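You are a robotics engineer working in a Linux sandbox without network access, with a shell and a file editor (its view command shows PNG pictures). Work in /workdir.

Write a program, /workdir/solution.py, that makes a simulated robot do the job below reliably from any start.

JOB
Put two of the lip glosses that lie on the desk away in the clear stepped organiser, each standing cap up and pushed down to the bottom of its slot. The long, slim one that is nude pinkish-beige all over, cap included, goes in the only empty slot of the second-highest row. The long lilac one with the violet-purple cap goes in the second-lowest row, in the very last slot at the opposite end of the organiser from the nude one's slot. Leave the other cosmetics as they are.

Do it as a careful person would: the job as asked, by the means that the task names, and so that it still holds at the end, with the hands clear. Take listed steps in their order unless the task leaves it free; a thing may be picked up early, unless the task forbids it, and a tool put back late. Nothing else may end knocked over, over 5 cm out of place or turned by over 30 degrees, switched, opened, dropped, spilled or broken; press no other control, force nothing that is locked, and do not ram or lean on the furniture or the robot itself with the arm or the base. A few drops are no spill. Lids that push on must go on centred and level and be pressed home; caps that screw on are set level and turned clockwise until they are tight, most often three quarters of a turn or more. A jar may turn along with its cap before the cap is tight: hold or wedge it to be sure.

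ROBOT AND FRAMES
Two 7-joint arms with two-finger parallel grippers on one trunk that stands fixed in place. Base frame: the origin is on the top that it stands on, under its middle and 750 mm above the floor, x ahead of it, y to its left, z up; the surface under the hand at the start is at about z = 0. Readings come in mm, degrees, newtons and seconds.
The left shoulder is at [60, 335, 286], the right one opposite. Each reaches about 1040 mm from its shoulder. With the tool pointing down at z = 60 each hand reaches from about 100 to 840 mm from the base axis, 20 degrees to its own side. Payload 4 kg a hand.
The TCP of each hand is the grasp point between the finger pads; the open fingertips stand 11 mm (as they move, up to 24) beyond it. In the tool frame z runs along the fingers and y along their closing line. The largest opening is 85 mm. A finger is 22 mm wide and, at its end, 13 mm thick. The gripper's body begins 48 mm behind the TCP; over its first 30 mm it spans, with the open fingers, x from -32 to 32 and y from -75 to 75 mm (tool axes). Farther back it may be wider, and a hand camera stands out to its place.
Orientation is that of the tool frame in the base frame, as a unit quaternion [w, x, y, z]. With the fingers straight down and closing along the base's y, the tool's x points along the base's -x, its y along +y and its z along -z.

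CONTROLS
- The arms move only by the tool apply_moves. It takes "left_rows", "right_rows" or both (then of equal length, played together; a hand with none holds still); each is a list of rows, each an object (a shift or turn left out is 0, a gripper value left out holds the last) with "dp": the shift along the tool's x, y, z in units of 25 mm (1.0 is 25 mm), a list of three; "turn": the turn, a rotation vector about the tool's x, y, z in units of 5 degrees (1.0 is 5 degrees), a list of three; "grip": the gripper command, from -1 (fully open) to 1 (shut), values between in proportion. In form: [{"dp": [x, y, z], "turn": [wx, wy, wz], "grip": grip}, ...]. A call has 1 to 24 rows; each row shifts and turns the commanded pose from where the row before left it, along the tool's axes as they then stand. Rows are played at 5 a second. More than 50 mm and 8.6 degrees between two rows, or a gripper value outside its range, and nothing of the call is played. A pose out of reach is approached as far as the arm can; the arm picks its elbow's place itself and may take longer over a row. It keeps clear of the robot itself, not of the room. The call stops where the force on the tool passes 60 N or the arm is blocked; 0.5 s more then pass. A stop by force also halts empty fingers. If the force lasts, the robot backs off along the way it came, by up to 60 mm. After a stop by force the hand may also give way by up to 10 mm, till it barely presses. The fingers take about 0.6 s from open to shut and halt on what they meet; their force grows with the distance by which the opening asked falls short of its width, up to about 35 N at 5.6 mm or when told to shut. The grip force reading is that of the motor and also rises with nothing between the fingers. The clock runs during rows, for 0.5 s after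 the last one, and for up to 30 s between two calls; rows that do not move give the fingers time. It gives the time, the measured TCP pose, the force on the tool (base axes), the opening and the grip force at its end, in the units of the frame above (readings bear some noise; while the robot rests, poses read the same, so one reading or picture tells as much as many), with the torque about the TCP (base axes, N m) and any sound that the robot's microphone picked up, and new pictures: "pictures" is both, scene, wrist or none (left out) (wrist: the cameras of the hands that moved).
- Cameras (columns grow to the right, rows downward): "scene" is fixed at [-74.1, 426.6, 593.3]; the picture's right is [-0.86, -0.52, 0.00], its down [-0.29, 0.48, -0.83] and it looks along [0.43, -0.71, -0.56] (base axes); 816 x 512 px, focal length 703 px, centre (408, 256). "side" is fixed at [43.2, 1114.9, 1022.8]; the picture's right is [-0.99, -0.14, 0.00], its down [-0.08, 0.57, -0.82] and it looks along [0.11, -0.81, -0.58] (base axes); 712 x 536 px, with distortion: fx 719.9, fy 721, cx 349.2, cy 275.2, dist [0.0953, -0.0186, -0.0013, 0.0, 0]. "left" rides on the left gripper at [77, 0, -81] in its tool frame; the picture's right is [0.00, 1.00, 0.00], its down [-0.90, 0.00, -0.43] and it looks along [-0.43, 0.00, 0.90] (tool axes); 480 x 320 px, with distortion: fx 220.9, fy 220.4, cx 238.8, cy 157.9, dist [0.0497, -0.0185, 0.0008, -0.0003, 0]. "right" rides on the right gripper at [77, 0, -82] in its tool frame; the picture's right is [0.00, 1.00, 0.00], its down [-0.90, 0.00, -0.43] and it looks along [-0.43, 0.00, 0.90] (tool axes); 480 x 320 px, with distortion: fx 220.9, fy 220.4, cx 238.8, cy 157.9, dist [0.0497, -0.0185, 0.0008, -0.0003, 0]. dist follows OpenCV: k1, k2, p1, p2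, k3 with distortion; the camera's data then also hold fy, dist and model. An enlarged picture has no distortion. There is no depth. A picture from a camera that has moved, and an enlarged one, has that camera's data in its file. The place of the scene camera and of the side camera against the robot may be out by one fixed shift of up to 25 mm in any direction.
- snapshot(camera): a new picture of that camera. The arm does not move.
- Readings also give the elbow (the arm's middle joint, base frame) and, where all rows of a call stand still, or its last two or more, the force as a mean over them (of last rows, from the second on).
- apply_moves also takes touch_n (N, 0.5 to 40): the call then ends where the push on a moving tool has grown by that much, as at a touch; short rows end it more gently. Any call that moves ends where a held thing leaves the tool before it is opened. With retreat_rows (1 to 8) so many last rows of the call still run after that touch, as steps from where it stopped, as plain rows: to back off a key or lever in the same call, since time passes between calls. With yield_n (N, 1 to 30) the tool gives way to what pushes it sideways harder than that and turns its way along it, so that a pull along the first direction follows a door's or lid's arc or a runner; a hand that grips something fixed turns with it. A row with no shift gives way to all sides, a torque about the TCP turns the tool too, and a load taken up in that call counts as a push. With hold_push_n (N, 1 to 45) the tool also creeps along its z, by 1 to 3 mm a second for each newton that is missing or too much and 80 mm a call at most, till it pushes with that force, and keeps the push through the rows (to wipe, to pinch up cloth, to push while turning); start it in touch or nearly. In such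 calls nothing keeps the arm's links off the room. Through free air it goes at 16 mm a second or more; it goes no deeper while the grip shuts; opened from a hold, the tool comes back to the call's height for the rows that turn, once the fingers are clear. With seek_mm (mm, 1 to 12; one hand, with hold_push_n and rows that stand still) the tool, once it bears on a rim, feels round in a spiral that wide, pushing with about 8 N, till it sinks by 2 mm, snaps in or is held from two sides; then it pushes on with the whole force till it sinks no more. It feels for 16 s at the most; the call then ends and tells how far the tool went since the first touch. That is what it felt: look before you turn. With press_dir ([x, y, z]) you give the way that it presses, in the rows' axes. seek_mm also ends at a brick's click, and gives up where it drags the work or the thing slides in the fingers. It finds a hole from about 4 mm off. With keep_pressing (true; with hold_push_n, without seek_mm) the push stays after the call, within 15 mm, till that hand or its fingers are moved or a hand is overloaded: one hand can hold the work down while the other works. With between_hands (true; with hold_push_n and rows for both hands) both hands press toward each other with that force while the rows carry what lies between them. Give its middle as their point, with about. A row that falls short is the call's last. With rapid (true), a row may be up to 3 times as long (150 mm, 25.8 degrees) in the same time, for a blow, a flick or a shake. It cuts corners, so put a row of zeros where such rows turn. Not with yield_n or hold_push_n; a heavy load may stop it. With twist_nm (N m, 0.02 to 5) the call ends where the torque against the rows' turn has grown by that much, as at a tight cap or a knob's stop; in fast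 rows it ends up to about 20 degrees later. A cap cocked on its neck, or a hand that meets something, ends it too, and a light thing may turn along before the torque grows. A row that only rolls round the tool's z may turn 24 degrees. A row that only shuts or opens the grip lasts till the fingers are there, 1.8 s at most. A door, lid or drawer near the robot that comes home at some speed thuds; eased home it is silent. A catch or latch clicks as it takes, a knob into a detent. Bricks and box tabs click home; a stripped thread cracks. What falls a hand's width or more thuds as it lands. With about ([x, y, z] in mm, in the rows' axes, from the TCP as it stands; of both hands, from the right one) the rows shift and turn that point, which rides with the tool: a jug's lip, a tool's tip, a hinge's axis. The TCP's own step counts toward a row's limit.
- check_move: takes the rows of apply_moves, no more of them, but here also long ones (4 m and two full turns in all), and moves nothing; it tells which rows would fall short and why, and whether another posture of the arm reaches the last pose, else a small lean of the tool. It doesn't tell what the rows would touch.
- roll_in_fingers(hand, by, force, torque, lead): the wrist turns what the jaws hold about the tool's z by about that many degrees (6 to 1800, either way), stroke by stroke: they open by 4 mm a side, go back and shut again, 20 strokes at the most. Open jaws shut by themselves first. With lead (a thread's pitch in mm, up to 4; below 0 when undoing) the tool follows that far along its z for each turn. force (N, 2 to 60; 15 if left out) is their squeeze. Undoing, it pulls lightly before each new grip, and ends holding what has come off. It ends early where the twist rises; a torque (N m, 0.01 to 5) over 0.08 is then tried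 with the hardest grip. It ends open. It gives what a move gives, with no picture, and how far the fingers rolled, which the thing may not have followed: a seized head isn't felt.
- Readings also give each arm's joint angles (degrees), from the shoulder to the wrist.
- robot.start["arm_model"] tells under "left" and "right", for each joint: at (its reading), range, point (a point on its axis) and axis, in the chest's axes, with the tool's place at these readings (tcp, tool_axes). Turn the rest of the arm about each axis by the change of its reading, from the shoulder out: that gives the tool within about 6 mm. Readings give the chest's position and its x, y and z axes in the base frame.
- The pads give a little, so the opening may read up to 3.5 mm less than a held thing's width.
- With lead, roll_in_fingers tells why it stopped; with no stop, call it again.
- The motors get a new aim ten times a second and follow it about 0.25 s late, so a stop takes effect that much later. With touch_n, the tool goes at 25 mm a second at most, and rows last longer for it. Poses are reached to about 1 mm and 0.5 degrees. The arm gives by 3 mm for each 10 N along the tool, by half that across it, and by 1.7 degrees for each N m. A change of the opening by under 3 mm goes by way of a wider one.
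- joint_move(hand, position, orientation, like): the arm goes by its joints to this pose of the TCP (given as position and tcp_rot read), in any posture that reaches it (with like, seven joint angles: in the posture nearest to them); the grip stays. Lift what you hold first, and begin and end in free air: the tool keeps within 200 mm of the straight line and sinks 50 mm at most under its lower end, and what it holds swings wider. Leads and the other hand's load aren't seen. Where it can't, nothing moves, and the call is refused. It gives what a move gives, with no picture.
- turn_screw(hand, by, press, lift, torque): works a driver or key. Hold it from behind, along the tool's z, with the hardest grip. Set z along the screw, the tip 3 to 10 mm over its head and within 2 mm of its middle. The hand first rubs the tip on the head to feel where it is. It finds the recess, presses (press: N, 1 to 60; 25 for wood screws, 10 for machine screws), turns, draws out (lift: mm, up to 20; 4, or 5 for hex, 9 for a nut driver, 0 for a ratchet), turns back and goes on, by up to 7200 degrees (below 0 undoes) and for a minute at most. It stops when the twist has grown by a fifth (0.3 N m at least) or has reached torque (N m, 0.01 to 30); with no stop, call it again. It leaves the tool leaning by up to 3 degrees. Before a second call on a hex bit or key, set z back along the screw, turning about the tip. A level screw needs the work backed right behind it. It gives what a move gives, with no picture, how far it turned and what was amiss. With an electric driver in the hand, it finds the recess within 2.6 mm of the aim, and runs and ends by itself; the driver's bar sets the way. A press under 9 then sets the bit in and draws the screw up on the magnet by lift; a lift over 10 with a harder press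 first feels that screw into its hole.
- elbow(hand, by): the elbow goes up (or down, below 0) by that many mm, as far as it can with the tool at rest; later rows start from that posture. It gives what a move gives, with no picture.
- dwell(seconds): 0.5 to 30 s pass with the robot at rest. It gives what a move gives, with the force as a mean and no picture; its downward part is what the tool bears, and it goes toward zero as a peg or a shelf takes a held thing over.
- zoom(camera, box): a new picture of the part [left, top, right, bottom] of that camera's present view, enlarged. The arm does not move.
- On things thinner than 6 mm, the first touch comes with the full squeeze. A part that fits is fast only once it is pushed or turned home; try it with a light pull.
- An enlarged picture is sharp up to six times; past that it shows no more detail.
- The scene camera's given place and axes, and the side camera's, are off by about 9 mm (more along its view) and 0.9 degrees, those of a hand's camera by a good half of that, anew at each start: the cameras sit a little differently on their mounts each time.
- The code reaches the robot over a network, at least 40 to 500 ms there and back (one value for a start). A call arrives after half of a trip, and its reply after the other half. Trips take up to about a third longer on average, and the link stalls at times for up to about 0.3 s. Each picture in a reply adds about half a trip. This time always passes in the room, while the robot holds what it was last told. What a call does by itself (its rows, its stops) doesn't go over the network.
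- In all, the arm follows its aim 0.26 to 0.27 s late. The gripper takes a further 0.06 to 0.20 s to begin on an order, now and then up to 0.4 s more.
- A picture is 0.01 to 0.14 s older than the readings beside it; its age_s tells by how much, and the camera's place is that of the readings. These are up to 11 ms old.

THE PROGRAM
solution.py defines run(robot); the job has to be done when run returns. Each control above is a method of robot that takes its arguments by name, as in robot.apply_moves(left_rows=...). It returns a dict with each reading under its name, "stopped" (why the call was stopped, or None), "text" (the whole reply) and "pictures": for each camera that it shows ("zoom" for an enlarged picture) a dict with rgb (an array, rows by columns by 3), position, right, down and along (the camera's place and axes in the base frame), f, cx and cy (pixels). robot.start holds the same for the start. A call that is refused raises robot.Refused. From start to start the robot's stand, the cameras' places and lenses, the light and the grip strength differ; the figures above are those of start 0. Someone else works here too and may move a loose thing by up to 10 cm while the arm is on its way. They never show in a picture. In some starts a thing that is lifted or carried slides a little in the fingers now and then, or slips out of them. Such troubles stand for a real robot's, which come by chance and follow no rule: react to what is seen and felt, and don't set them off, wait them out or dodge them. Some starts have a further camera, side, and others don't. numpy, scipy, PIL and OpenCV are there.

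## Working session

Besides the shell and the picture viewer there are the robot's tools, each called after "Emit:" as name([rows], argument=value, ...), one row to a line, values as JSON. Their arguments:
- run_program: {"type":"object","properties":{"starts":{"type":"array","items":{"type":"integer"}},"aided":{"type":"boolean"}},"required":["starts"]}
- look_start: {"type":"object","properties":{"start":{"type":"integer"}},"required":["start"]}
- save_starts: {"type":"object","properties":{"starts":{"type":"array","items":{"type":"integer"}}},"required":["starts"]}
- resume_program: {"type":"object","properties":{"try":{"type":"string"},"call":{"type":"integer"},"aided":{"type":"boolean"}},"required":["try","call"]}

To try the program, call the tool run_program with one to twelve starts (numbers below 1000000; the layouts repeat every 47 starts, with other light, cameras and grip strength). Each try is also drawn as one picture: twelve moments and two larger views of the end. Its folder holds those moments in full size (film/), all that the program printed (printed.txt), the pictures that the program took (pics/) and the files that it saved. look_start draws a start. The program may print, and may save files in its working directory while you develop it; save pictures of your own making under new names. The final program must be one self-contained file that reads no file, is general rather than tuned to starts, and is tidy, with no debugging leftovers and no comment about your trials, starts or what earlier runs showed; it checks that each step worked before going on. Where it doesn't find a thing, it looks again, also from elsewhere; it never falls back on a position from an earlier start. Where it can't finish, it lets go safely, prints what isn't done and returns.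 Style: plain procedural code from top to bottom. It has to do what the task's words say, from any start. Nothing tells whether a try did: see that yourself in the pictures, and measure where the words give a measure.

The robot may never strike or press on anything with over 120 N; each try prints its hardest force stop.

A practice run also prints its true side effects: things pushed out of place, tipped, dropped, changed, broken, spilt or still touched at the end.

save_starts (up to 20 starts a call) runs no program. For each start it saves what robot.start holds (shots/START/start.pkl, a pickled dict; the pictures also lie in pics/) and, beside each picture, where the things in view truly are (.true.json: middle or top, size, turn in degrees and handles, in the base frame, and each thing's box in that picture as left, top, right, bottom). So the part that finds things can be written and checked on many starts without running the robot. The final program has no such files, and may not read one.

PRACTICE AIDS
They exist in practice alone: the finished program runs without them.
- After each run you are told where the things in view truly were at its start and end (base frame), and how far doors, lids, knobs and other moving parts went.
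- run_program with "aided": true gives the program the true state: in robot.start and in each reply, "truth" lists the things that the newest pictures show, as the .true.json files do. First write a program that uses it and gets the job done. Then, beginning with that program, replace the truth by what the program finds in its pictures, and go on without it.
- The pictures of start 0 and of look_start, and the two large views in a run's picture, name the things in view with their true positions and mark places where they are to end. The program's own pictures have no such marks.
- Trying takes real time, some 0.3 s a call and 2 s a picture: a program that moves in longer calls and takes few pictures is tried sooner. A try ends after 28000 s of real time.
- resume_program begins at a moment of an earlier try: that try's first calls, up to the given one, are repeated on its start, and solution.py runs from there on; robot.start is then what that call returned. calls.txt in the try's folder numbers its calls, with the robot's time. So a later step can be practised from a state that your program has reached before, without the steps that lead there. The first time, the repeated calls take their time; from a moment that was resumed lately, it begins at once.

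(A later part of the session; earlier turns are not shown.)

View /workdir/pics/m.png

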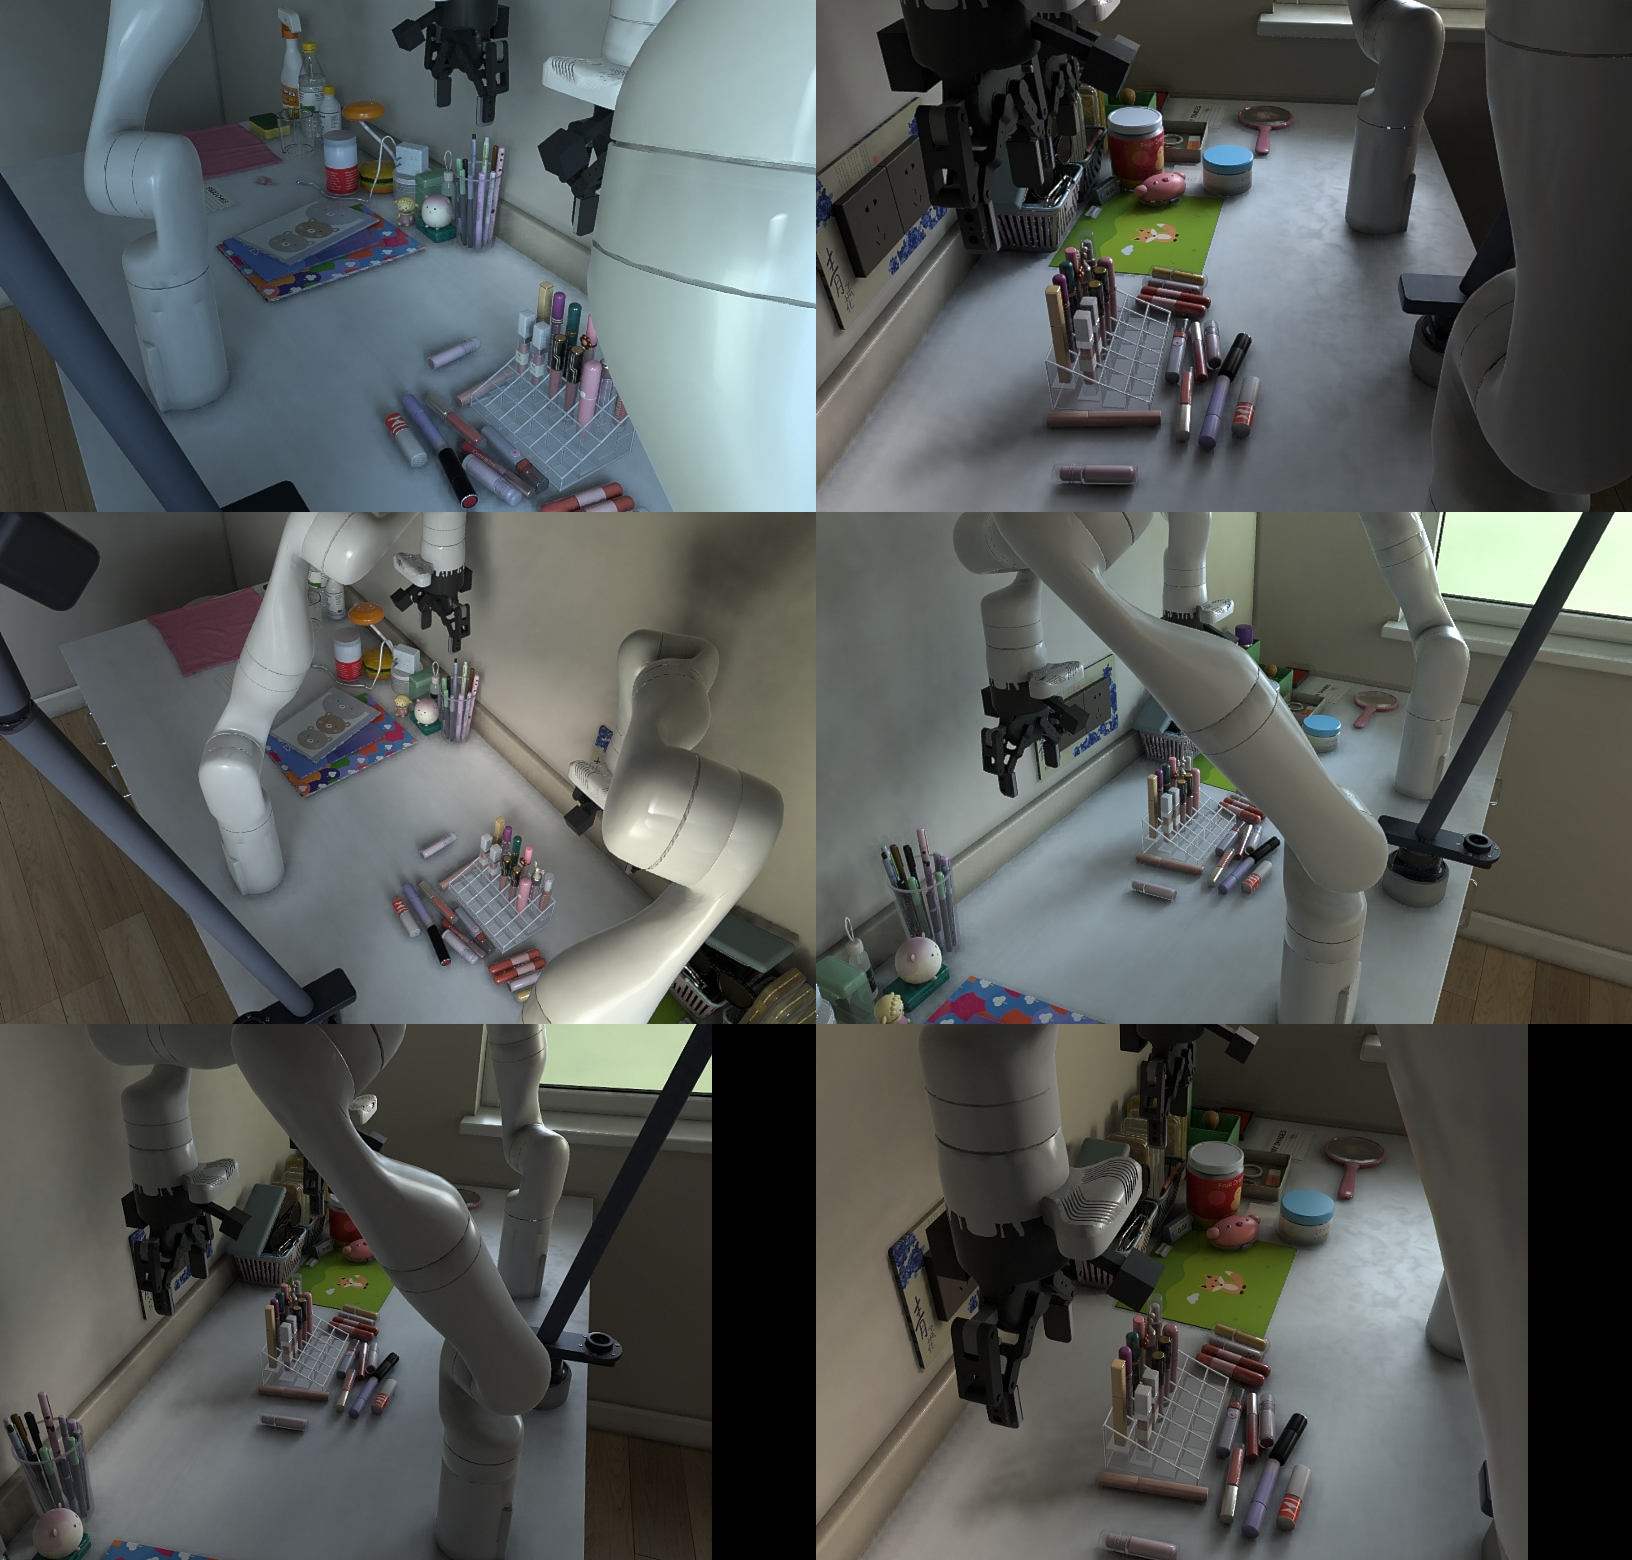

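```bash
mkdir -p /workdir/dev; cd /workdir; cat > dev/lib0.py <<'E'
import numpy as np, pickle
from scipy.spatial.transform import Rotation as Rot

def pose(r, hand):
    w,x,y,z = r[hand+'_tcp_rot']
    return np.array(r[hand+'_position'],float), Rot.from_quat([x,y,z,w]).as_matrix()

def rows_to(p0,R0,p1,R1,step=40.,turn=7.5,grip=None):
    rv = Rot.from_matrix(R0.T@R1).as_rotvec()
    n = int(max(1,np.ceil(np.linalg.norm(p1-p0)/step),np.ceil(np.degrees(np.linalg.norm(rv))/turn)))
    rows=[];R=R0
    for i in range(n):
        row={'dp':(R.T@(p1-p0)/n/25).tolist(),'turn':(np.degrees(rv)/n/5).tolist()}
        if grip is not None: row['grip']=grip
        rows.append(row); R=R@Rot.from_rotvec(rv/n).as_matrix()
    return rows

def goto(robot,r,hand,p1,R1,step=40.,grip=None,**kw):
    p0,R0=pose(r,hand)
    rows=rows_to(p0,R0,np.array(p1,float),R1,step,grip=grip)
    for i in range(0,len(rows),24):
        r=robot.apply_moves(**{hand+'_rows':rows[i:i+24]},**kw)
        if r['stopped']: print('STOP',r['stopped']); break
    p,R=pose(r,hand)
    print(hand,'err',np.round(p-p1,1),np.round(np.degrees(Rot.from_matrix(R@R1.T).as_rotvec()),2),'q',r[hand+'_joint angles'])
    return r
DOWN=np.diag([-1.,1,-1])
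def rot(ax,deg): return Rot.from_euler(ax,deg,degrees=True).as_matrix()
E
cat dev/lib0.py > solution.py; cat >> solution.py <<'E'
def run(robot):
    r=robot.start
    out=[]
    r=goto(robot,r,'right',[400,-400,300],DOWN)
    R=rot('y',25.4)@DOWN
    for c in ([340,-40,330],[300,10,200],[400,-65,260]):
        p=np.array(c)-R@np.array([77,0,-81.])
        r=goto(robot,r,'left',p,R)
        print(r['text'])
        s=robot.snapshot(camera='left'); out.append(s)
        z=robot.zoom(camera='left',box=[120,60,360,260]); out.append(z)
        print(z['text']); print({k:(v if k!='rgb' else v.shape) for k,v in z['pictures']['zoom'].items()})
    z=robot.zoom(camera='left',box=[0,0,480,320]); out.append(z)
    print({k:(v if k!='rgb' else v.shape) for k,v in z['pictures']['zoom'].items()})
    z=robot.zoom(camera='left',box=[200,120,280,200]); out.append(z)
    print({k:(v if k!='rgb' else v.shape) for k,v in z['pictures']['zoom'].items()})
    pickle.dump(out,open('out.pkl','wb'))
E
```

```text
(no output)
```

Emit:
run_program(starts=[0], aided=true)

```text
start 0: the program ran to its end; ended at 7 s after 12 calls; force stops 0; side effects: none; picture: runs/003_start0/film.png
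truly, at the start (base frame, mm): slim nude lip gloss middle [364.0, 26.0, 7.0], turned -83.0 degrees; third row sixth slot top [402.0, -129.0, 16.0], turned -89.0 degrees; lilac lip gloss middle [266.0, -5.0, 8.0], turned -6.0 degrees; second row first slot top [375.0, 0.0, 8.0], turned -89.0 degrees; grey-blue glasses sleeve middle [593.0, -345.0, 122.0], turned -90.0 degrees; beige square lip gloss wand middle [427.0, 0.0, 103.0], turned -90.0 degrees; black sunglasses middle [548.0, -381.0, 94.0], turned -98.0 degrees; small wire sunglasses middle [528.0, -331.0, 65.0], turned -90.0 degrees; pale pink basket left handle middle [569.0, -290.0, 79.0], turned to -0.0 degrees (shut 0.0, open 104.0); brick-red lip gloss wand middle [428.0, -130.0, 95.0], turned -90.0 degrees; plum lip gloss wand middle [427.0, -22.0, 103.0], turned -90.0 degrees; square dusty pink lip gloss wand middle [401.0, -1.0, 79.0], turned -90.0 degrees; dark teal lip gloss wand middle [427.0, -47.0, 103.0], turned -90.0 degrees; pale pink basket right handle middle [569.0, -401.0, 79.0], turned to -0.0 degrees (shut 0.0, open 104.0); blue tissue pack middle [556.0, -302.0, 35.0], turned -89.0 degrees; lens wipe box middle [544.0, -325.0, 32.0], turned -90.0 degrees
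truly, at the end (base frame, mm): slim nude lip gloss middle [364.0, 26.0, 7.0], turned -83.0 degrees; third row sixth slot top [402.0, -129.0, 16.0], turned -89.0 degrees; lilac lip gloss middle [266.0, -5.0, 8.0], turned -6.0 degrees; second row first slot top [375.0, 0.0, 8.0], turned -89.0 degrees; pink rosette lip gloss wand middle [434.0, -73.0, 103.0], turned -89.0 degrees; dark teal lip gloss wand middle [427.0, -47.0, 103.0], turned -90.0 degrees; plum lip gloss wand middle [441.0, -41.0, 99.0], turned -88.0 degrees; beige square lip gloss wand middle [441.0, -15.0, 99.0], turned -92.0 degrees; black-capped terracotta lip gloss wand middle [410.0, -84.0, 78.0], turned -89.0 degrees; dove-topped lip gloss wand middle [426.0, -103.0, 93.0], turned -89.0 degrees; black-capped rosewood lip gloss wand middle [401.0, -55.0, 78.0], turned -90.0 degrees; square mauve-pink lip gloss wand middle [401.0, -27.0, 78.0], turned -90.0 degrees; brick-red lip gloss wand middle [428.0, -130.0, 95.0], turned -90.0 degrees; pink pearl lip gloss wand middle [402.0, -105.0, 77.0], turned -90.0 degrees; pink rosette lip gloss middle [433.0, -74.0, 75.0], turned -89.0 degrees; dark teal lip gloss middle [427.0, -47.0, 75.0], turned -90.0 degrees
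truly, parts that move: pale pink basket left handle turns from 0 (shut) to 104 (open) degrees: -0 at the start, -0 to -0 on the way, -0 at the end; pale pink basket right handle turns from 0 (shut) to 104 (open) degrees: -0 at the start, -0 to -0 on the way, -0 at the end
16.6, 49.9, -37.7, 88.9, 10.4, 65.9, 126.9]
left_elbow: [367.8, 245.4, 558.4]
right_position: [398.4, -399.7, 300.0]
right_tcp_rot: [0.001, 0.001, 1.0, 0.0]
right_ft_force: [0.3, -0.3, 0.0]
right_torque: [0.0, -0.01, 0.01]
right_gripper_width: 85.1
right_gripper_force: 0.0
right_joint angles: [-70.1, 37.2, -97.2, 99.8, 37.0, 86.4, 148.4]
right_elbow: [134.4, -568.1, 623.9]
left joints allow a turn about the tool's z of: [90.0, -360.0]
chest position: [-0.2, 0.1, 285.8]
chest axes: [[1.0, 0.0, 0.0001], [0.0, 1.0, 0.0], [-0.0001, 0.0, 1.0]]
1.61 times; it has an f, cx and cy of its own
{'position': array([300.5,   7.5, 202.2]), 'right': array([-0.0037,  0.9999, -0.01  ]), 'down': array([0.9999, 0.0039, 0.0132]), 'along': array([ 0.0132, -0.0099, -0.9998]), 'f': 355.8, 'cx': 238.0, 'cy': 156.7, 'age_s': 0.027, 'rgb': (320, 480, 3)}
left err [-0.4  1.1 -3.4] [0.3  0.62 0.29] q [25.2, 59.6, -34.7, 51.7, 10.1, 92.4, 129.1]
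time: 6.6
left_position: [434.4, -63.9, 150.4]
left_tcp_rot: [-0.225, -0.003, 0.974, 0.002]
left_ft_force: [0.2, 0.1, 0.4]
left_torque: [-0.01, 0.02, 0.02]
left_gripper_width: 85.1
left_gripper_force: 0.0
left_joint angles: [25.2, 59.6, -34.7, 51.7, 10.1, 92.4, 129.1]
left_elbow: [390.1, 182.5, 500.4]
right_position: [398.4, -399.7, 300.0]
right_tcp_rot: [0.001, 0.001, 1.0, 0.0]
right_ft_force: [0.2, -0.6, 0.4]
right_torque: [-0.02, 0.0, -0.03]
right_gripper_width: 85.1
right_gripper_force: 0.0
right_joint angles: [-70.0, 37.2, -97.2, 99.8, 37.0, 86.4, 148.3]
right_elbow: [134.4, -568.1, 623.9]
left joints allow a turn about the tool's z of: [60.0, -340.0]
chest position: [-0.2, 0.1, 285.8]
chest axes: [[1.0, 0.0, 0.0], [0.0, 1.0, 0.0], [0.0, 0.0, 1.0]]
1.61 times; it has an f, cx and cy of its own
{'position': array([400.5, -64.7, 257.7]), 'right': array([-0.0051,  1.    ,  0.0066]), 'down': array([ 1.    ,  0.0052, -0.0086]), 'along': array([-0.0086,  0.0065, -1.    ]), 'f': 355.8, 'cx': 238.0, 'cy': 156.7, 'age_s': 0.021, 'rgb': (320, 480, 3)}
{'position': array([400.5, -64.7, 257.6]), 'right': array([-0.0053,  1.    ,  0.0065]), 'down': array([ 1.    ,  0.0053, -0.0084]), 'along': array([-0.0084,  0.0064, -1.    ]), 'f': 224.9, 'cx': 238.5, 'cy': 158.1, 'age_s': 0.021, 'rgb': (320, 480, 3)}
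{'position': array([400.5, -64.6, 257.6]), 'right': array([-0.0053,  1.    ,  0.0065]), 'down': array([ 1.    ,  0.0054, -0.0083]), 'along': array([-0.0084,  0.0064, -1.    ]), 'f': 883.0, 'cx': 235.1, 'cy': 151.7, 'age_s': 0.021, 'rgb': (320, 480, 3)}
```

```bash
cd /workdir; ls runs/003_start0 runs/003_start0/pics; cat runs/003_start0/calls.txt | cut -c1-200; grep err runs/003_start0/printed.txt; python3 - <<'E'
import pickle, numpy as np
from PIL import Image
o=pickle.load(open('runs/003_start0/out.pkl','rb'))
W=Image.new('RGB',(1440*1,960+480))
k=0
for r in o[:6]:
    for c,p in r['pictures'].items():
        W.paste(Image.fromarray(p['rgb']).resize((720,480),Image.LANCZOS),((k%2)*720,(k//2)*480));k+=1
W.save('pics/m.png')
E
```

```text
runs/003_start0:
calls.txt
film
film.png
out.pkl
pics
printed.txt
solution.py

runs/003_start0/pics:
000_left.json
000_left.png
000_right.json
000_right.png
000_scene.json
000_scene.png
000_side.json
000_side.png
003_left.json
003_left.png
004_zoom.json
004_zoom.png
006_left.json
006_left.png
007_zoom.json
007_zoom.png
010_left.json
010_left.png
011_zoom.json
011_zoom.png
012_zoom.json
012_zoom.png
013_zoom.json
013_zoom.png
1 1.6 s apply_moves
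2 3.2 s apply_moves
3 3.3 s snapshot
4 3.4 s zoom
5 4.8 s apply_moves
6 4.9 s snapshot
7 5.0 s zoom
8 6.6 s apply_moves
9 6.6 s snapshot
10 6.7 s zoom
11 6.8 s zoom
12 6.9 s zoom
right err [-1.6  0.3  0. ] [ 0.11 -0.11 -0.11] q [-70.2, 37.3, -97.3, 99.8, 37.0, 86.4, 148.4]
left err [-1.3  0.6  1.7] [ 0.31 -0.22 -0.19] q [22.2, 47.1, -38.5, 64.8, 7.1, 91.1, 124.8]
left err [ 2.3 -3.6  1.6] [-0.67 -0.58  0.15] q [16.6, 49.9, -37.7, 88.9, 10.4, 65.9, 126.9]
left err [-0.4  1.1 -3.4] [0.3  0.62 0.29] q [25.2, 59.6, -34.7, 51.7, 10.1, 92.4, 129.1]
```

View /workdir/pics/m.png

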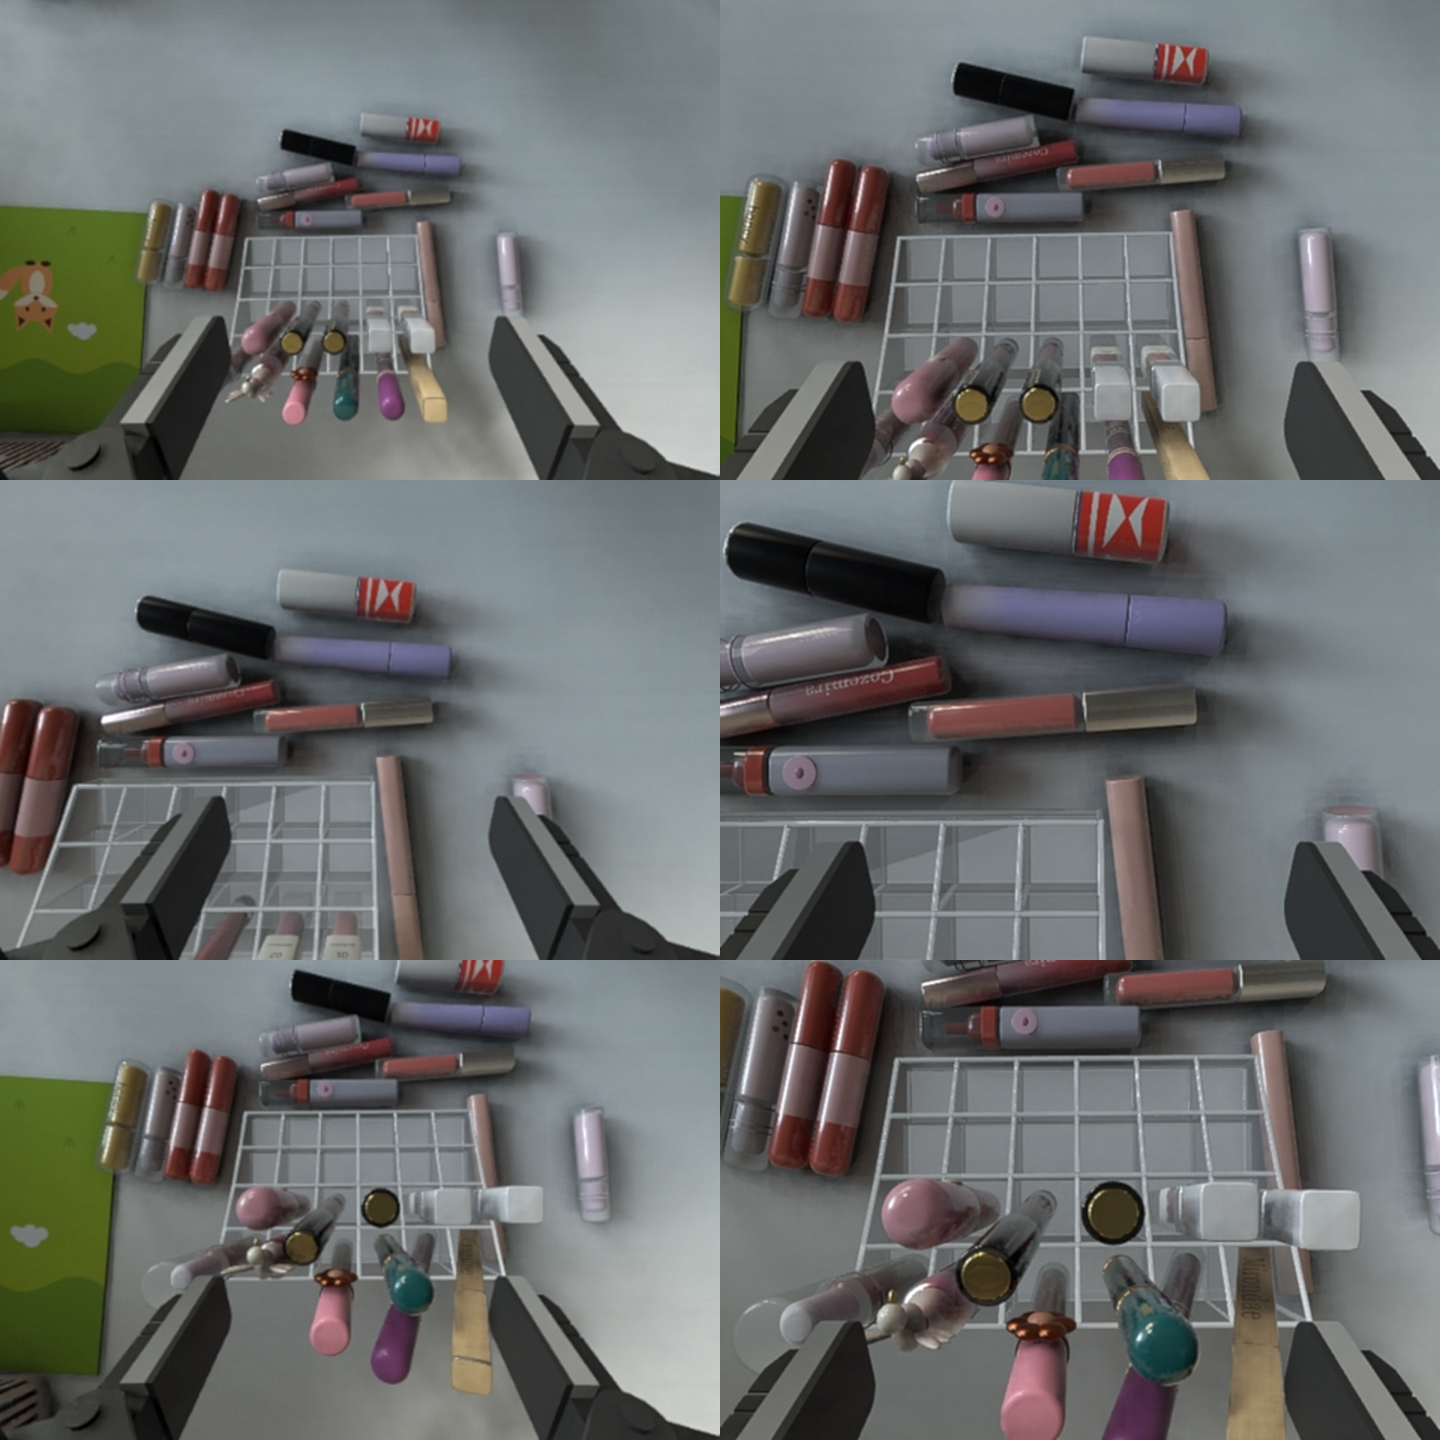

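```bash
cd /workdir; cat dev/lib0.py > solution.py; cat >> solution.py <<'E'
def look_R(c,t,yaw):
    # tool rotation whose camera at c looks at t; picture's down points roughly along yaw
    a=np.array(t,float)-c; a/=np.linalg.norm(a)
    d=np.array([np.cos(np.radians(yaw)),np.sin(np.radians(yaw)),0]); d=d-a*(d@a); d/=np.linalg.norm(d)
    rt=np.cross(d,a)
    Ct=np.array([[0,1,0],[-.903,0,-.4297],[-.4297,0,.903]]).T
    return np.stack([rt,d,a],1)@Ct.T
def run(robot):
    r=robot.start
    out=[]
    r=goto(robot,r,'right',[400,-400,300],DOWN)
    for c,t,yaw in (([330,-40,340],[350,-40,0],0),([250,-40,300],[400,-50,0],0),([330,120,300],[390,-50,0],-60),([310,-170,300],[390,-50,0],50),([400,-65,340],[420,-65,0],0)):
        c=np.array(c,float)
        R=look_R(c,t,yaw)
        p=c-R@np.array([77,0,-81.])
        print('tcp',p)
        r=goto(robot,r,'left',p,R)
        for k in range(2):
            r=robot.dwell(seconds=0.5)
            pp,RR=pose(r,'left'); print('  settle',np.round(pp-p,1),np.round(np.degrees(Rot.from_matrix(RR@R.T).as_rotvec()),2))
        s=robot.snapshot(camera='left'); out.append(s)
        cam=s['pictures']['left']
        for box in ([120,40,240,120],[240,40,360,120],[120,120,240,200],[240,120,360,200],[180,110,300,190]):
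            out.append(robot.zoom(camera='left',box=box))
    pickle.dump(out,open('out.pkl','wb'))
    # fingertip reach
    r=goto(robot,r,'left',[380,200,250],DOWN)
    r=goto(robot,r,'left',[380,200,40],DOWN)
    for g in (1,0.7,0.5,0.2,-0.3):
        r=robot.apply_moves(left_rows=[{'grip':g}])
        r=robot.apply_moves(left_rows=[{'dp':[0,0,0.08]}]*15,touch_n=2)
        print(g,r['left_position'],r['left_gripper_width'],r['left_ft_force'],r['stopped'])
        r=robot.dwell(seconds=0.5)
        print(g,r['left_position'],r['left_gripper_width'],r['left_ft_force'])
        r=goto(robot,r,'left',[380,200,40],DOWN)
E
```

```text
(no output)
```

Emit:
run_program(starts=[0], aided=true)

```text
start 0: the program ran to its end; ended at 60 s after 68 calls; force stops 0; side effects: none; picture: runs/004_start0/film.png
truly, at the start (base frame, mm): slim nude lip gloss middle [364.0, 26.0, 7.0], turned -83.0 degrees; third row sixth slot top [402.0, -129.0, 16.0], turned -89.0 degrees; lilac lip gloss middle [266.0, -5.0, 8.0], turned -6.0 degrees; second row first slot top [375.0, 0.0, 8.0], turned -89.0 degrees; grey-blue glasses sleeve middle [593.0, -345.0, 122.0], turned -90.0 degrees; beige square lip gloss wand middle [427.0, 0.0, 103.0], turned -90.0 degrees; black sunglasses middle [548.0, -381.0, 94.0], turned -98.0 degrees; small wire sunglasses middle [528.0, -331.0, 65.0], turned -90.0 degrees; pale pink basket left handle middle [569.0, -290.0, 79.0], turned to -0.0 degrees (shut 0.0, open 104.0); brick-red lip gloss wand middle [428.0, -130.0, 95.0], turned -90.0 degrees; plum lip gloss wand middle [427.0, -22.0, 103.0], turned -90.0 degrees; square dusty pink lip gloss wand middle [401.0, -1.0, 79.0], turned -90.0 degrees; dark teal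 lip gloss wand middle [427.0, -47.0, 103.0], turned -90.0 degrees; pale pink basket right handle middle [569.0, -401.0, 79.0], turned to -0.0 degrees (shut 0.0, open 104.0); blue tissue pack middle [556.0, -302.0, 35.0], turned -89.0 degrees; lens wipe box middle [544.0, -325.0, 32.0], turned -90.0 degrees
truly, at the end (base frame, mm): slim nude lip gloss middle [364.0, 26.0, 7.0], turned -83.0 degrees; third row sixth slot top [402.0, -129.0, 16.0], turned -89.0 degrees; lilac lip gloss middle [266.0, -5.0, 8.0], turned -6.0 degrees; second row first slot top [375.0, 0.0, 8.0], turned -89.0 degrees; blush pink lip gloss wand middle [382.0, 102.0, 9.0], turned -86.0 degrees; blush pink lip gloss middle [363.0, 100.0, 9.0], turned -86.0 degrees; slim nude lip gloss wand middle [393.0, 29.0, 7.0], turned -83.0 degrees; coral lip gloss wand middle [299.0, 6.0, 7.0], turned 4.0 degrees; lilac lip gloss wand middle [268.0, 17.0, 9.0], turned -6.0 degrees; square dusty pink lip gloss middle [401.0, -1.0, 54.0], turned -90.0 degrees; beige square lip gloss middle [427.0, 0.0, 74.0], turned -90.0 degrees; square dusty pink lip gloss wand middle [401.0, -1.0, 79.0], turned -90.0 degrees; grey-capped pen middle [560.0, 328.0, 64.0], turned -59.0 degrees; beige square lip gloss wand middle [427.0, 0.0, 103.0], turned -90.0 degrees; lilac highlighter pen middle [572.0, 318.0, 66.0], turned -58.0 degrees; green-capped pen middle [556.0, 342.0, 66.0], turned -59.0 degrees
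truly, parts that move: pale pink basket left handle turns from 0 (shut) to 104 (open) degrees: -0 at the start, -0 to -0 on the way, -0 at the end; pale pink basket right handle turns from 0 (shut) to 104 (open) degrees: -0 at the start, -0 to -0 on the way, -0 at the end
 -64.9, 100.1, 24.8, 62.5, 174.4]
  settle [0.3 1.8 0.6] [-0.14 -0.04 -0.03]
  settle [0.3 1.8 0.6] [-0.14 -0.04 -0.03]
tcp [ 356.28052004 -108.20272665  219.19252147]
left err [-1.  -0.9 -1.1] [0.23 0.02 0.2 ] q [41.2, 39.0, -27.2, 71.5, 16.1, 76.5, 62.0]
  settle [-0.3 -1.1 -0.2] [0.23 0.02 0.05]
  settle [-0.3 -1.1 -0.2] [0.23 0.02 0.05]
tcp [440.90341161 -65.         235.99255299]
left err [-0.5  0.6 -1.8] [-0.07  0.07  0.25] q [24.8, 55.4, -42.4, 45.5, 15.6, 100.9, 124.9]
  settle [-0.6  0.6 -1.8] [0.07 0.07 0.34]
  settle [-0.6  0.6 -1.8] [0.07 0.07 0.34]
left err [ 1.8 -0.6  0.6] [-0.34 -0.11 -0.46] q [-19.7, 14.7, -50.7, 106.6, 12.4, 64.2, 145.0]
left err [-0.2  1.7 -1.9] [0.23 0.23 0.11] q [0.0, 37.2, -29.9, 124.4, 39.7, 28.3, 119.1]
1 [379.4, 201.0, 23.9] 0.0 [1.0, -0.4, -0.2] stopped in row 9 (left hand): the force on the tool changed by as much as was asked; the commanded pose now lies on the row's line, as far along as the tool got
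1 [379.4, 201.0, 23.9] 0.0 [0.1, -0.2, -0.4]
left err [-0.5 -0.3  0.1] [0.23 0.   0.11] q [0.3, 36.9, -30.2, 124.4, 39.7, 28.5, 118.6]
0.7 [380.4, 199.9, 24.3] 13.1 [-0.4, -0.3, 0.8] stopped in row 10 (left hand): the force on the tool changed by as much as was asked; the commanded pose now lies on the row's line, as far along as the tool got
0.7 [380.3, 200.0, 24.3] 13.1 [-0.4, 0.1, 0.4]
left err [ 0.3 -0.3  1.5] [-0.11 -0.23  0.11] q [-0.3, 36.8, -30.6, 124.4, 39.8, 28.5, 118.6]
0.5 [379.9, 199.9, 24.1] 20.6 [-0.4, -1.2, 0.8] stopped in row 10 (left hand): the force on the tool changed by as much as was asked; the commanded pose now lies on the row's line, as far along as the tool got
0.5 [379.9, 199.9, 24.1] 20.6 [0.1, -0.2, -0.1]
left err [ 0.4 -0.6  1.6] [ 0.34 -0.11  0.11] q [0.0, 36.9, -30.8, 124.2, 40.0, 29.0, 118.2]
0.2 [380.2, 199.7, 23.4] 33.8 [-0.1, 0.0, 0.0] stopped in row 11 (left hand): the force on the tool changed by as much as was asked; the commanded pose now lies on the row's line, as far along as the tool got
0.2 [380.1, 199.7, 23.4] 33.8 [0.1, -0.4, 0.4]
left err [ 0.9  0.2 -1.5] [-0.34  0.11 -0.46] q [-1.1, 37.5, -31.3, 124.3, 40.5, 28.5, 119.0]
-0.3 [380.6, 200.7, 20.2] 55.9 [-0.7, -0.6, 0.2] stopped in row 11 (left hand): the force on the tool changed by as much as was asked; the commanded pose now lies on the row's line, as far along as the tool got
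-0.3 [380.6, 200.8, 20.2] 55.9 [-1.4, -0.6, 0.4]
left err [-0.3  0.8  0.8] [-0.11 -0.34  0.  ] q [-0.6, 36.8, -30.9, 124.8, 40.8, 28.3, 117.8]
```

```bash
cd /workdir; python3 - <<'E'
import pickle, numpy as np
from PIL import Image
o=pickle.load(open('runs/004_start0/out.pkl','rb'))
T={}
for r in o:
    t=r.get('truth')
    for x in (t if isinstance(t,list) else t['things']):
        T[x['name']]=x
for n,x in sorted(T.items()):
    if 'gloss' in n or 'lip' in n or 'slot' in n or 'organ' in n: print(n,x.get('centre',x.get('top')),x.get('size'),x.get('yaw'),x.get('foot_top_z'))
W=Image.new('RGB',(1440,1280))
for v in range(5):
    rs=o[v*6:v*6+6]
    if v<4:
        W.paste(Image.fromarray(rs[0]['pictures']['left']['rgb']),(0,v*320))
        W.paste(Image.fromarray(rs[3]['pictures']['zoom']['rgb']),(480,v*320))
        W.paste(Image.fromarray(rs[4]['pictures']['zoom']['rgb']),(960,v*320))
W.save('pics/m.png')
E
```

```text
beige square lip gloss [427.0, 0.0, 74.0] [12.0, 12.0, 85.0] -90.0 [31.0, 116.0]
beige square lip gloss wand [427.0, 0.0, 103.0] [12.0, 12.0, 93.0] -90.0 [57.0, 149.0]
black-capped rosewood lip gloss wand [401.0, -55.0, 78.0] [16.0, 16.0, 81.0] -90.0 [38.0, 118.0]
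black-capped terracotta lip gloss wand [402.0, -81.0, 78.0] [16.0, 16.0, 81.0] -90.0 [38.0, 118.0]
brick-red lip gloss wand [428.0, -130.0, 95.0] [17.0, 17.0, 80.0] -90.0 [55.0, 135.0]
dark teal lip gloss [427.0, -47.0, 75.0] [14.0, 14.0, 88.0] -90.0 [31.0, 119.0]
dark teal lip gloss wand [427.0, -47.0, 103.0] [14.0, 14.0, 91.0] -90.0 [57.0, 148.0]
dove-topped lip gloss wand [428.0, -104.0, 93.0] [23.0, 18.0, 83.0] -90.0 [52.0, 134.0]
lilac lip gloss [266.0, -5.0, 8.0] [17.0, 17.0, 72.0] -6.0 [-4.0, 20.0]
pink pearl lip gloss wand [402.0, -105.0, 77.0] [18.0, 18.0, 81.0] -90.0 [37.0, 117.0]
pink rosette lip gloss [429.0, -74.0, 75.0] [13.0, 13.0, 88.0] -90.0 [31.0, 119.0]
pink rosette lip gloss wand [427.0, -74.0, 102.0] [16.0, 17.0, 90.0] -90.0 [57.0, 147.0]
plum lip gloss [427.0, -22.0, 75.0] [13.0, 13.0, 88.0] -90.0 [31.0, 119.0]
plum lip gloss wand [427.0, -22.0, 103.0] [13.0, 13.0, 92.0] -90.0 [57.0, 149.0]
second row first slot [375.0, 0.0, 8.0] [24.0, 24.0] -89.0 None
slim nude lip gloss [364.0, 26.0, 7.0] [13.0, 13.0, 84.0] -83.0 [0.0, 13.0]
square dusty pink lip gloss [401.0, -1.0, 54.0] [15.0, 15.0, 75.0] -90.0 [16.0, 91.0]
square dusty pink lip gloss wand [401.0, -1.0, 79.0] [15.0, 15.0, 80.0] -90.0 [39.0, 119.0]
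square mauve-pink lip gloss wand [401.0, -27.0, 78.0] [15.0, 15.0, 78.0] -90.0 [39.0, 117.0]
third row sixth slot [402.0, -129.0, 16.0] [24.0, 24.0] -89.0 None
```

View /workdir/pics/m.png

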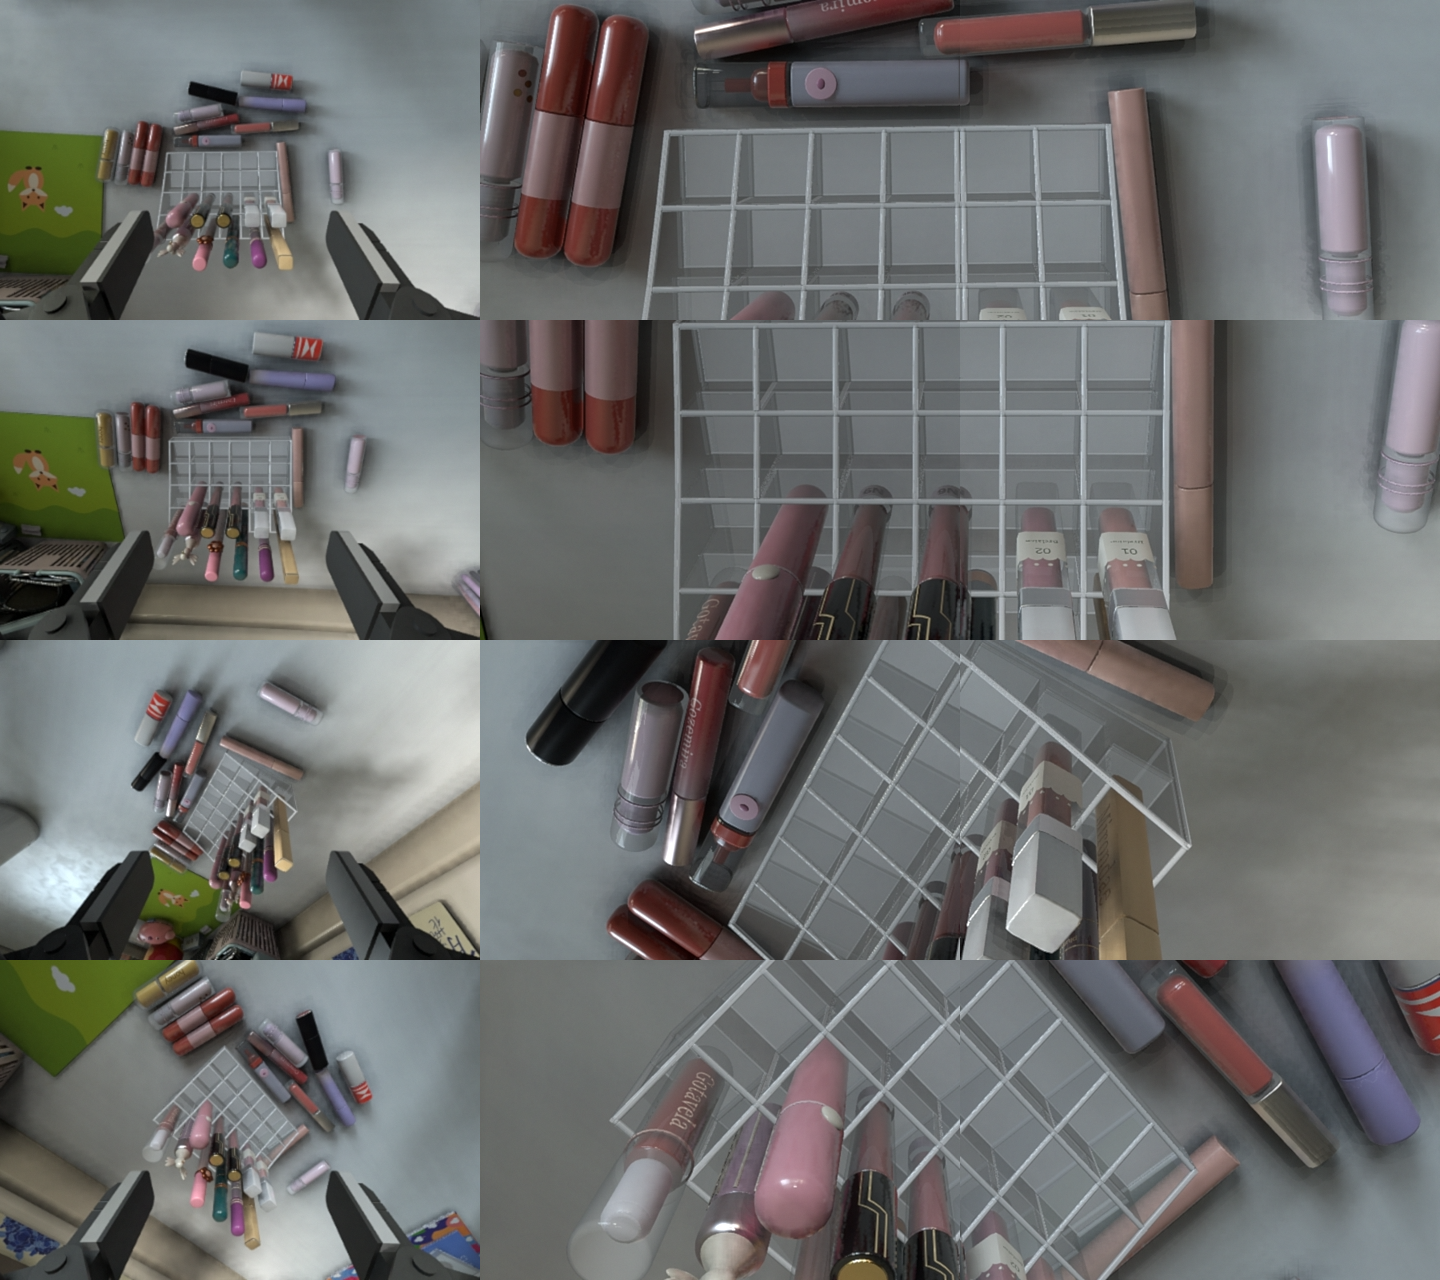

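```bash
cd /workdir; cat > dev/fit0.py <<'E'
import pickle, numpy as np, cv2
from scipy.spatial.transform import Rotation as Rot
from scipy.optimize import least_squares
from scipy.ndimage import map_coordinates, gaussian_filter
from PIL import Image
o=pickle.load(open('runs/004_start0/out.pkl','rb'))
Z=[r['pictures']['zoom'] for r in o if 'zoom' in r['pictures']]
def cam(p,d):
    R=np.stack([p['right'],p['down'],p['along']],1); R=Rot.from_matrix(R).as_matrix()
    return p['position']+R@d[:3], R@Rot.from_rotvec(d[3:6]/100).as_matrix()
def proj(p,d,X):
    c,R=cam(p,d); q=(X-c)@R
    return q[...,:2]/q[...,2:]*p['f']+[p['cx'],p['cy']]
def world(th,uv):
    x,y,yaw,pu,pv=th[6:11]; zs=th[11:16]
    a=np.radians(yaw); ev=np.array([np.cos(a),np.sin(a)]); eu=np.array([np.sin(a),-np.cos(a)])
    xy=np.array([x,y])+(uv[:,:1]-3)*pu*eu+(uv[:,1:]-2)*pv*ev
    return np.c_[xy,np.interp(uv[:,1],range(5),zs)]
S=[];D=[]
for i in range(7):
    for v in np.arange(0.2,4,0.2):
        if abs(v-round(v))>.1: S.append((i,v));D.append((0,.01))
for j in range(5):
    for u in np.arange(0.2,6,0.2):
        if abs(u-round(u))>.1: S.append((u,j));D.append((.01,0))
S=np.array(S,float);D=np.array(D)
th=np.r_[np.zeros(6),388.5,-64.5,1,25.9,25.9,22,33,44,55,66]
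def draw(th):
    W=Image.new('RGB',(1440,960))
    for k,n in enumerate([2,3,7,8,12,13,17,18,24]):
        im=Z[n]['rgb'].copy()
        for q in proj(Z[n],th[:6],world(th,S)): cv2.circle(im,(int(q[0]*8),int(q[1]*8)),10,(255,0,0),-1,cv2.LINE_AA,3)
        W.paste(Image.fromarray(im),(k%3*480,k//3*320))
    W.save('pics/m.png')
for rad in (9,7,5,4,2,2,1.5):
    M=[]
    for p in Z:
        g=gaussian_filter(p['rgb'].min(2).astype(float),1)
        X=world(th,S); q=proj(p,th[:6],X); t=proj(p,th[:6],world(th,S+D))-q; t/=np.linalg.norm(t,axis=1,keepdims=True); n=t[:,::-1]*[1,-1]
        sc=p['f']/np.linalg.norm(X-p['position'],axis=1)
        s=np.arange(-rad,rad+.01,.1)
        def smp(off):
            acc=0
            for a in (-1.5,0,1.5):
                P=q[:,None]+(n[:,None]*(s+off)[None,:,None]+a*t[:,None])*sc[:,None,None]
                acc=acc+map_coordinates(g,[P[...,1],P[...,0]],order=1,cval=np.nan)
            return acc/3
        c=smp(0); rr=np.minimum(c-smp(1.6),c-smp(-1.6))
        ok=np.isfinite(rr).all(1); rr=np.nan_to_num(rr); k=rr.argmax(1); ok&=rr.max(1)>12
        M.append((p,S[ok],(q+n*(s[k]*sc)[:,None])[ok],n[ok],sc[ok]))
    def res(t):
        return np.concatenate([((proj(p,t[:6],world(t,s))-m)*n).sum(1)/sc for p,s,m,n,sc in M if len(s)])
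    th=least_squares(res,th,loss='cauchy',f_scale=rad/6).x
    r=res(th); print(len(r),np.median(abs(r)).round(3),th.round(2))
draw(th); np.save('dev/th0.npy',th)
E
python3 dev/fit0.py
```

```text
1300 0.099 [ 1.2800e+00 -1.8400e+00  7.8600e+00  4.1000e-01 -1.1100e+00  6.7000e-01
  3.8733e+02 -6.4800e+01  3.8000e-01  2.5880e+01  2.5890e+01  1.9740e+01
  3.0810e+01  4.2860e+01  5.6480e+01  7.0800e+01]
1282 0.098 [ 1.3400e+00 -1.7700e+00  7.8400e+00  4.3000e-01 -1.1300e+00  6.6000e-01
  3.8731e+02 -6.4820e+01  3.8000e-01  2.5890e+01  2.5880e+01  1.9740e+01
  3.0830e+01  4.2910e+01  5.6760e+01  7.1190e+01]
1299 0.1 [  1.23  -1.8    7.84   0.42  -1.1    0.65 387.32 -64.82   0.39  25.89
  25.88  19.74  30.85  42.91  56.78  71.16]
1313 0.1 [  1.24  -1.79   7.87   0.42  -1.1    0.63 387.33 -64.82   0.4   25.88
  25.88  19.76  30.86  42.9   56.77  71.11]
1319 0.098 [  1.16  -1.79   7.91   0.42  -1.07   0.62 387.35 -64.81   0.42  25.88
  25.88  19.79  30.86  42.9   56.78  71.04]
1319 0.1 [  1.18  -1.76   7.92   0.43  -1.08   0.61 387.35 -64.81   0.42  25.88
  25.88  19.78  30.85  42.9   56.77  71.08]
1317 0.099 [  1.16  -1.74   7.91   0.43  -1.07   0.6  387.35 -64.82   0.42  25.88
  25.88  19.81  30.86  42.91  56.79  71.05]
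```

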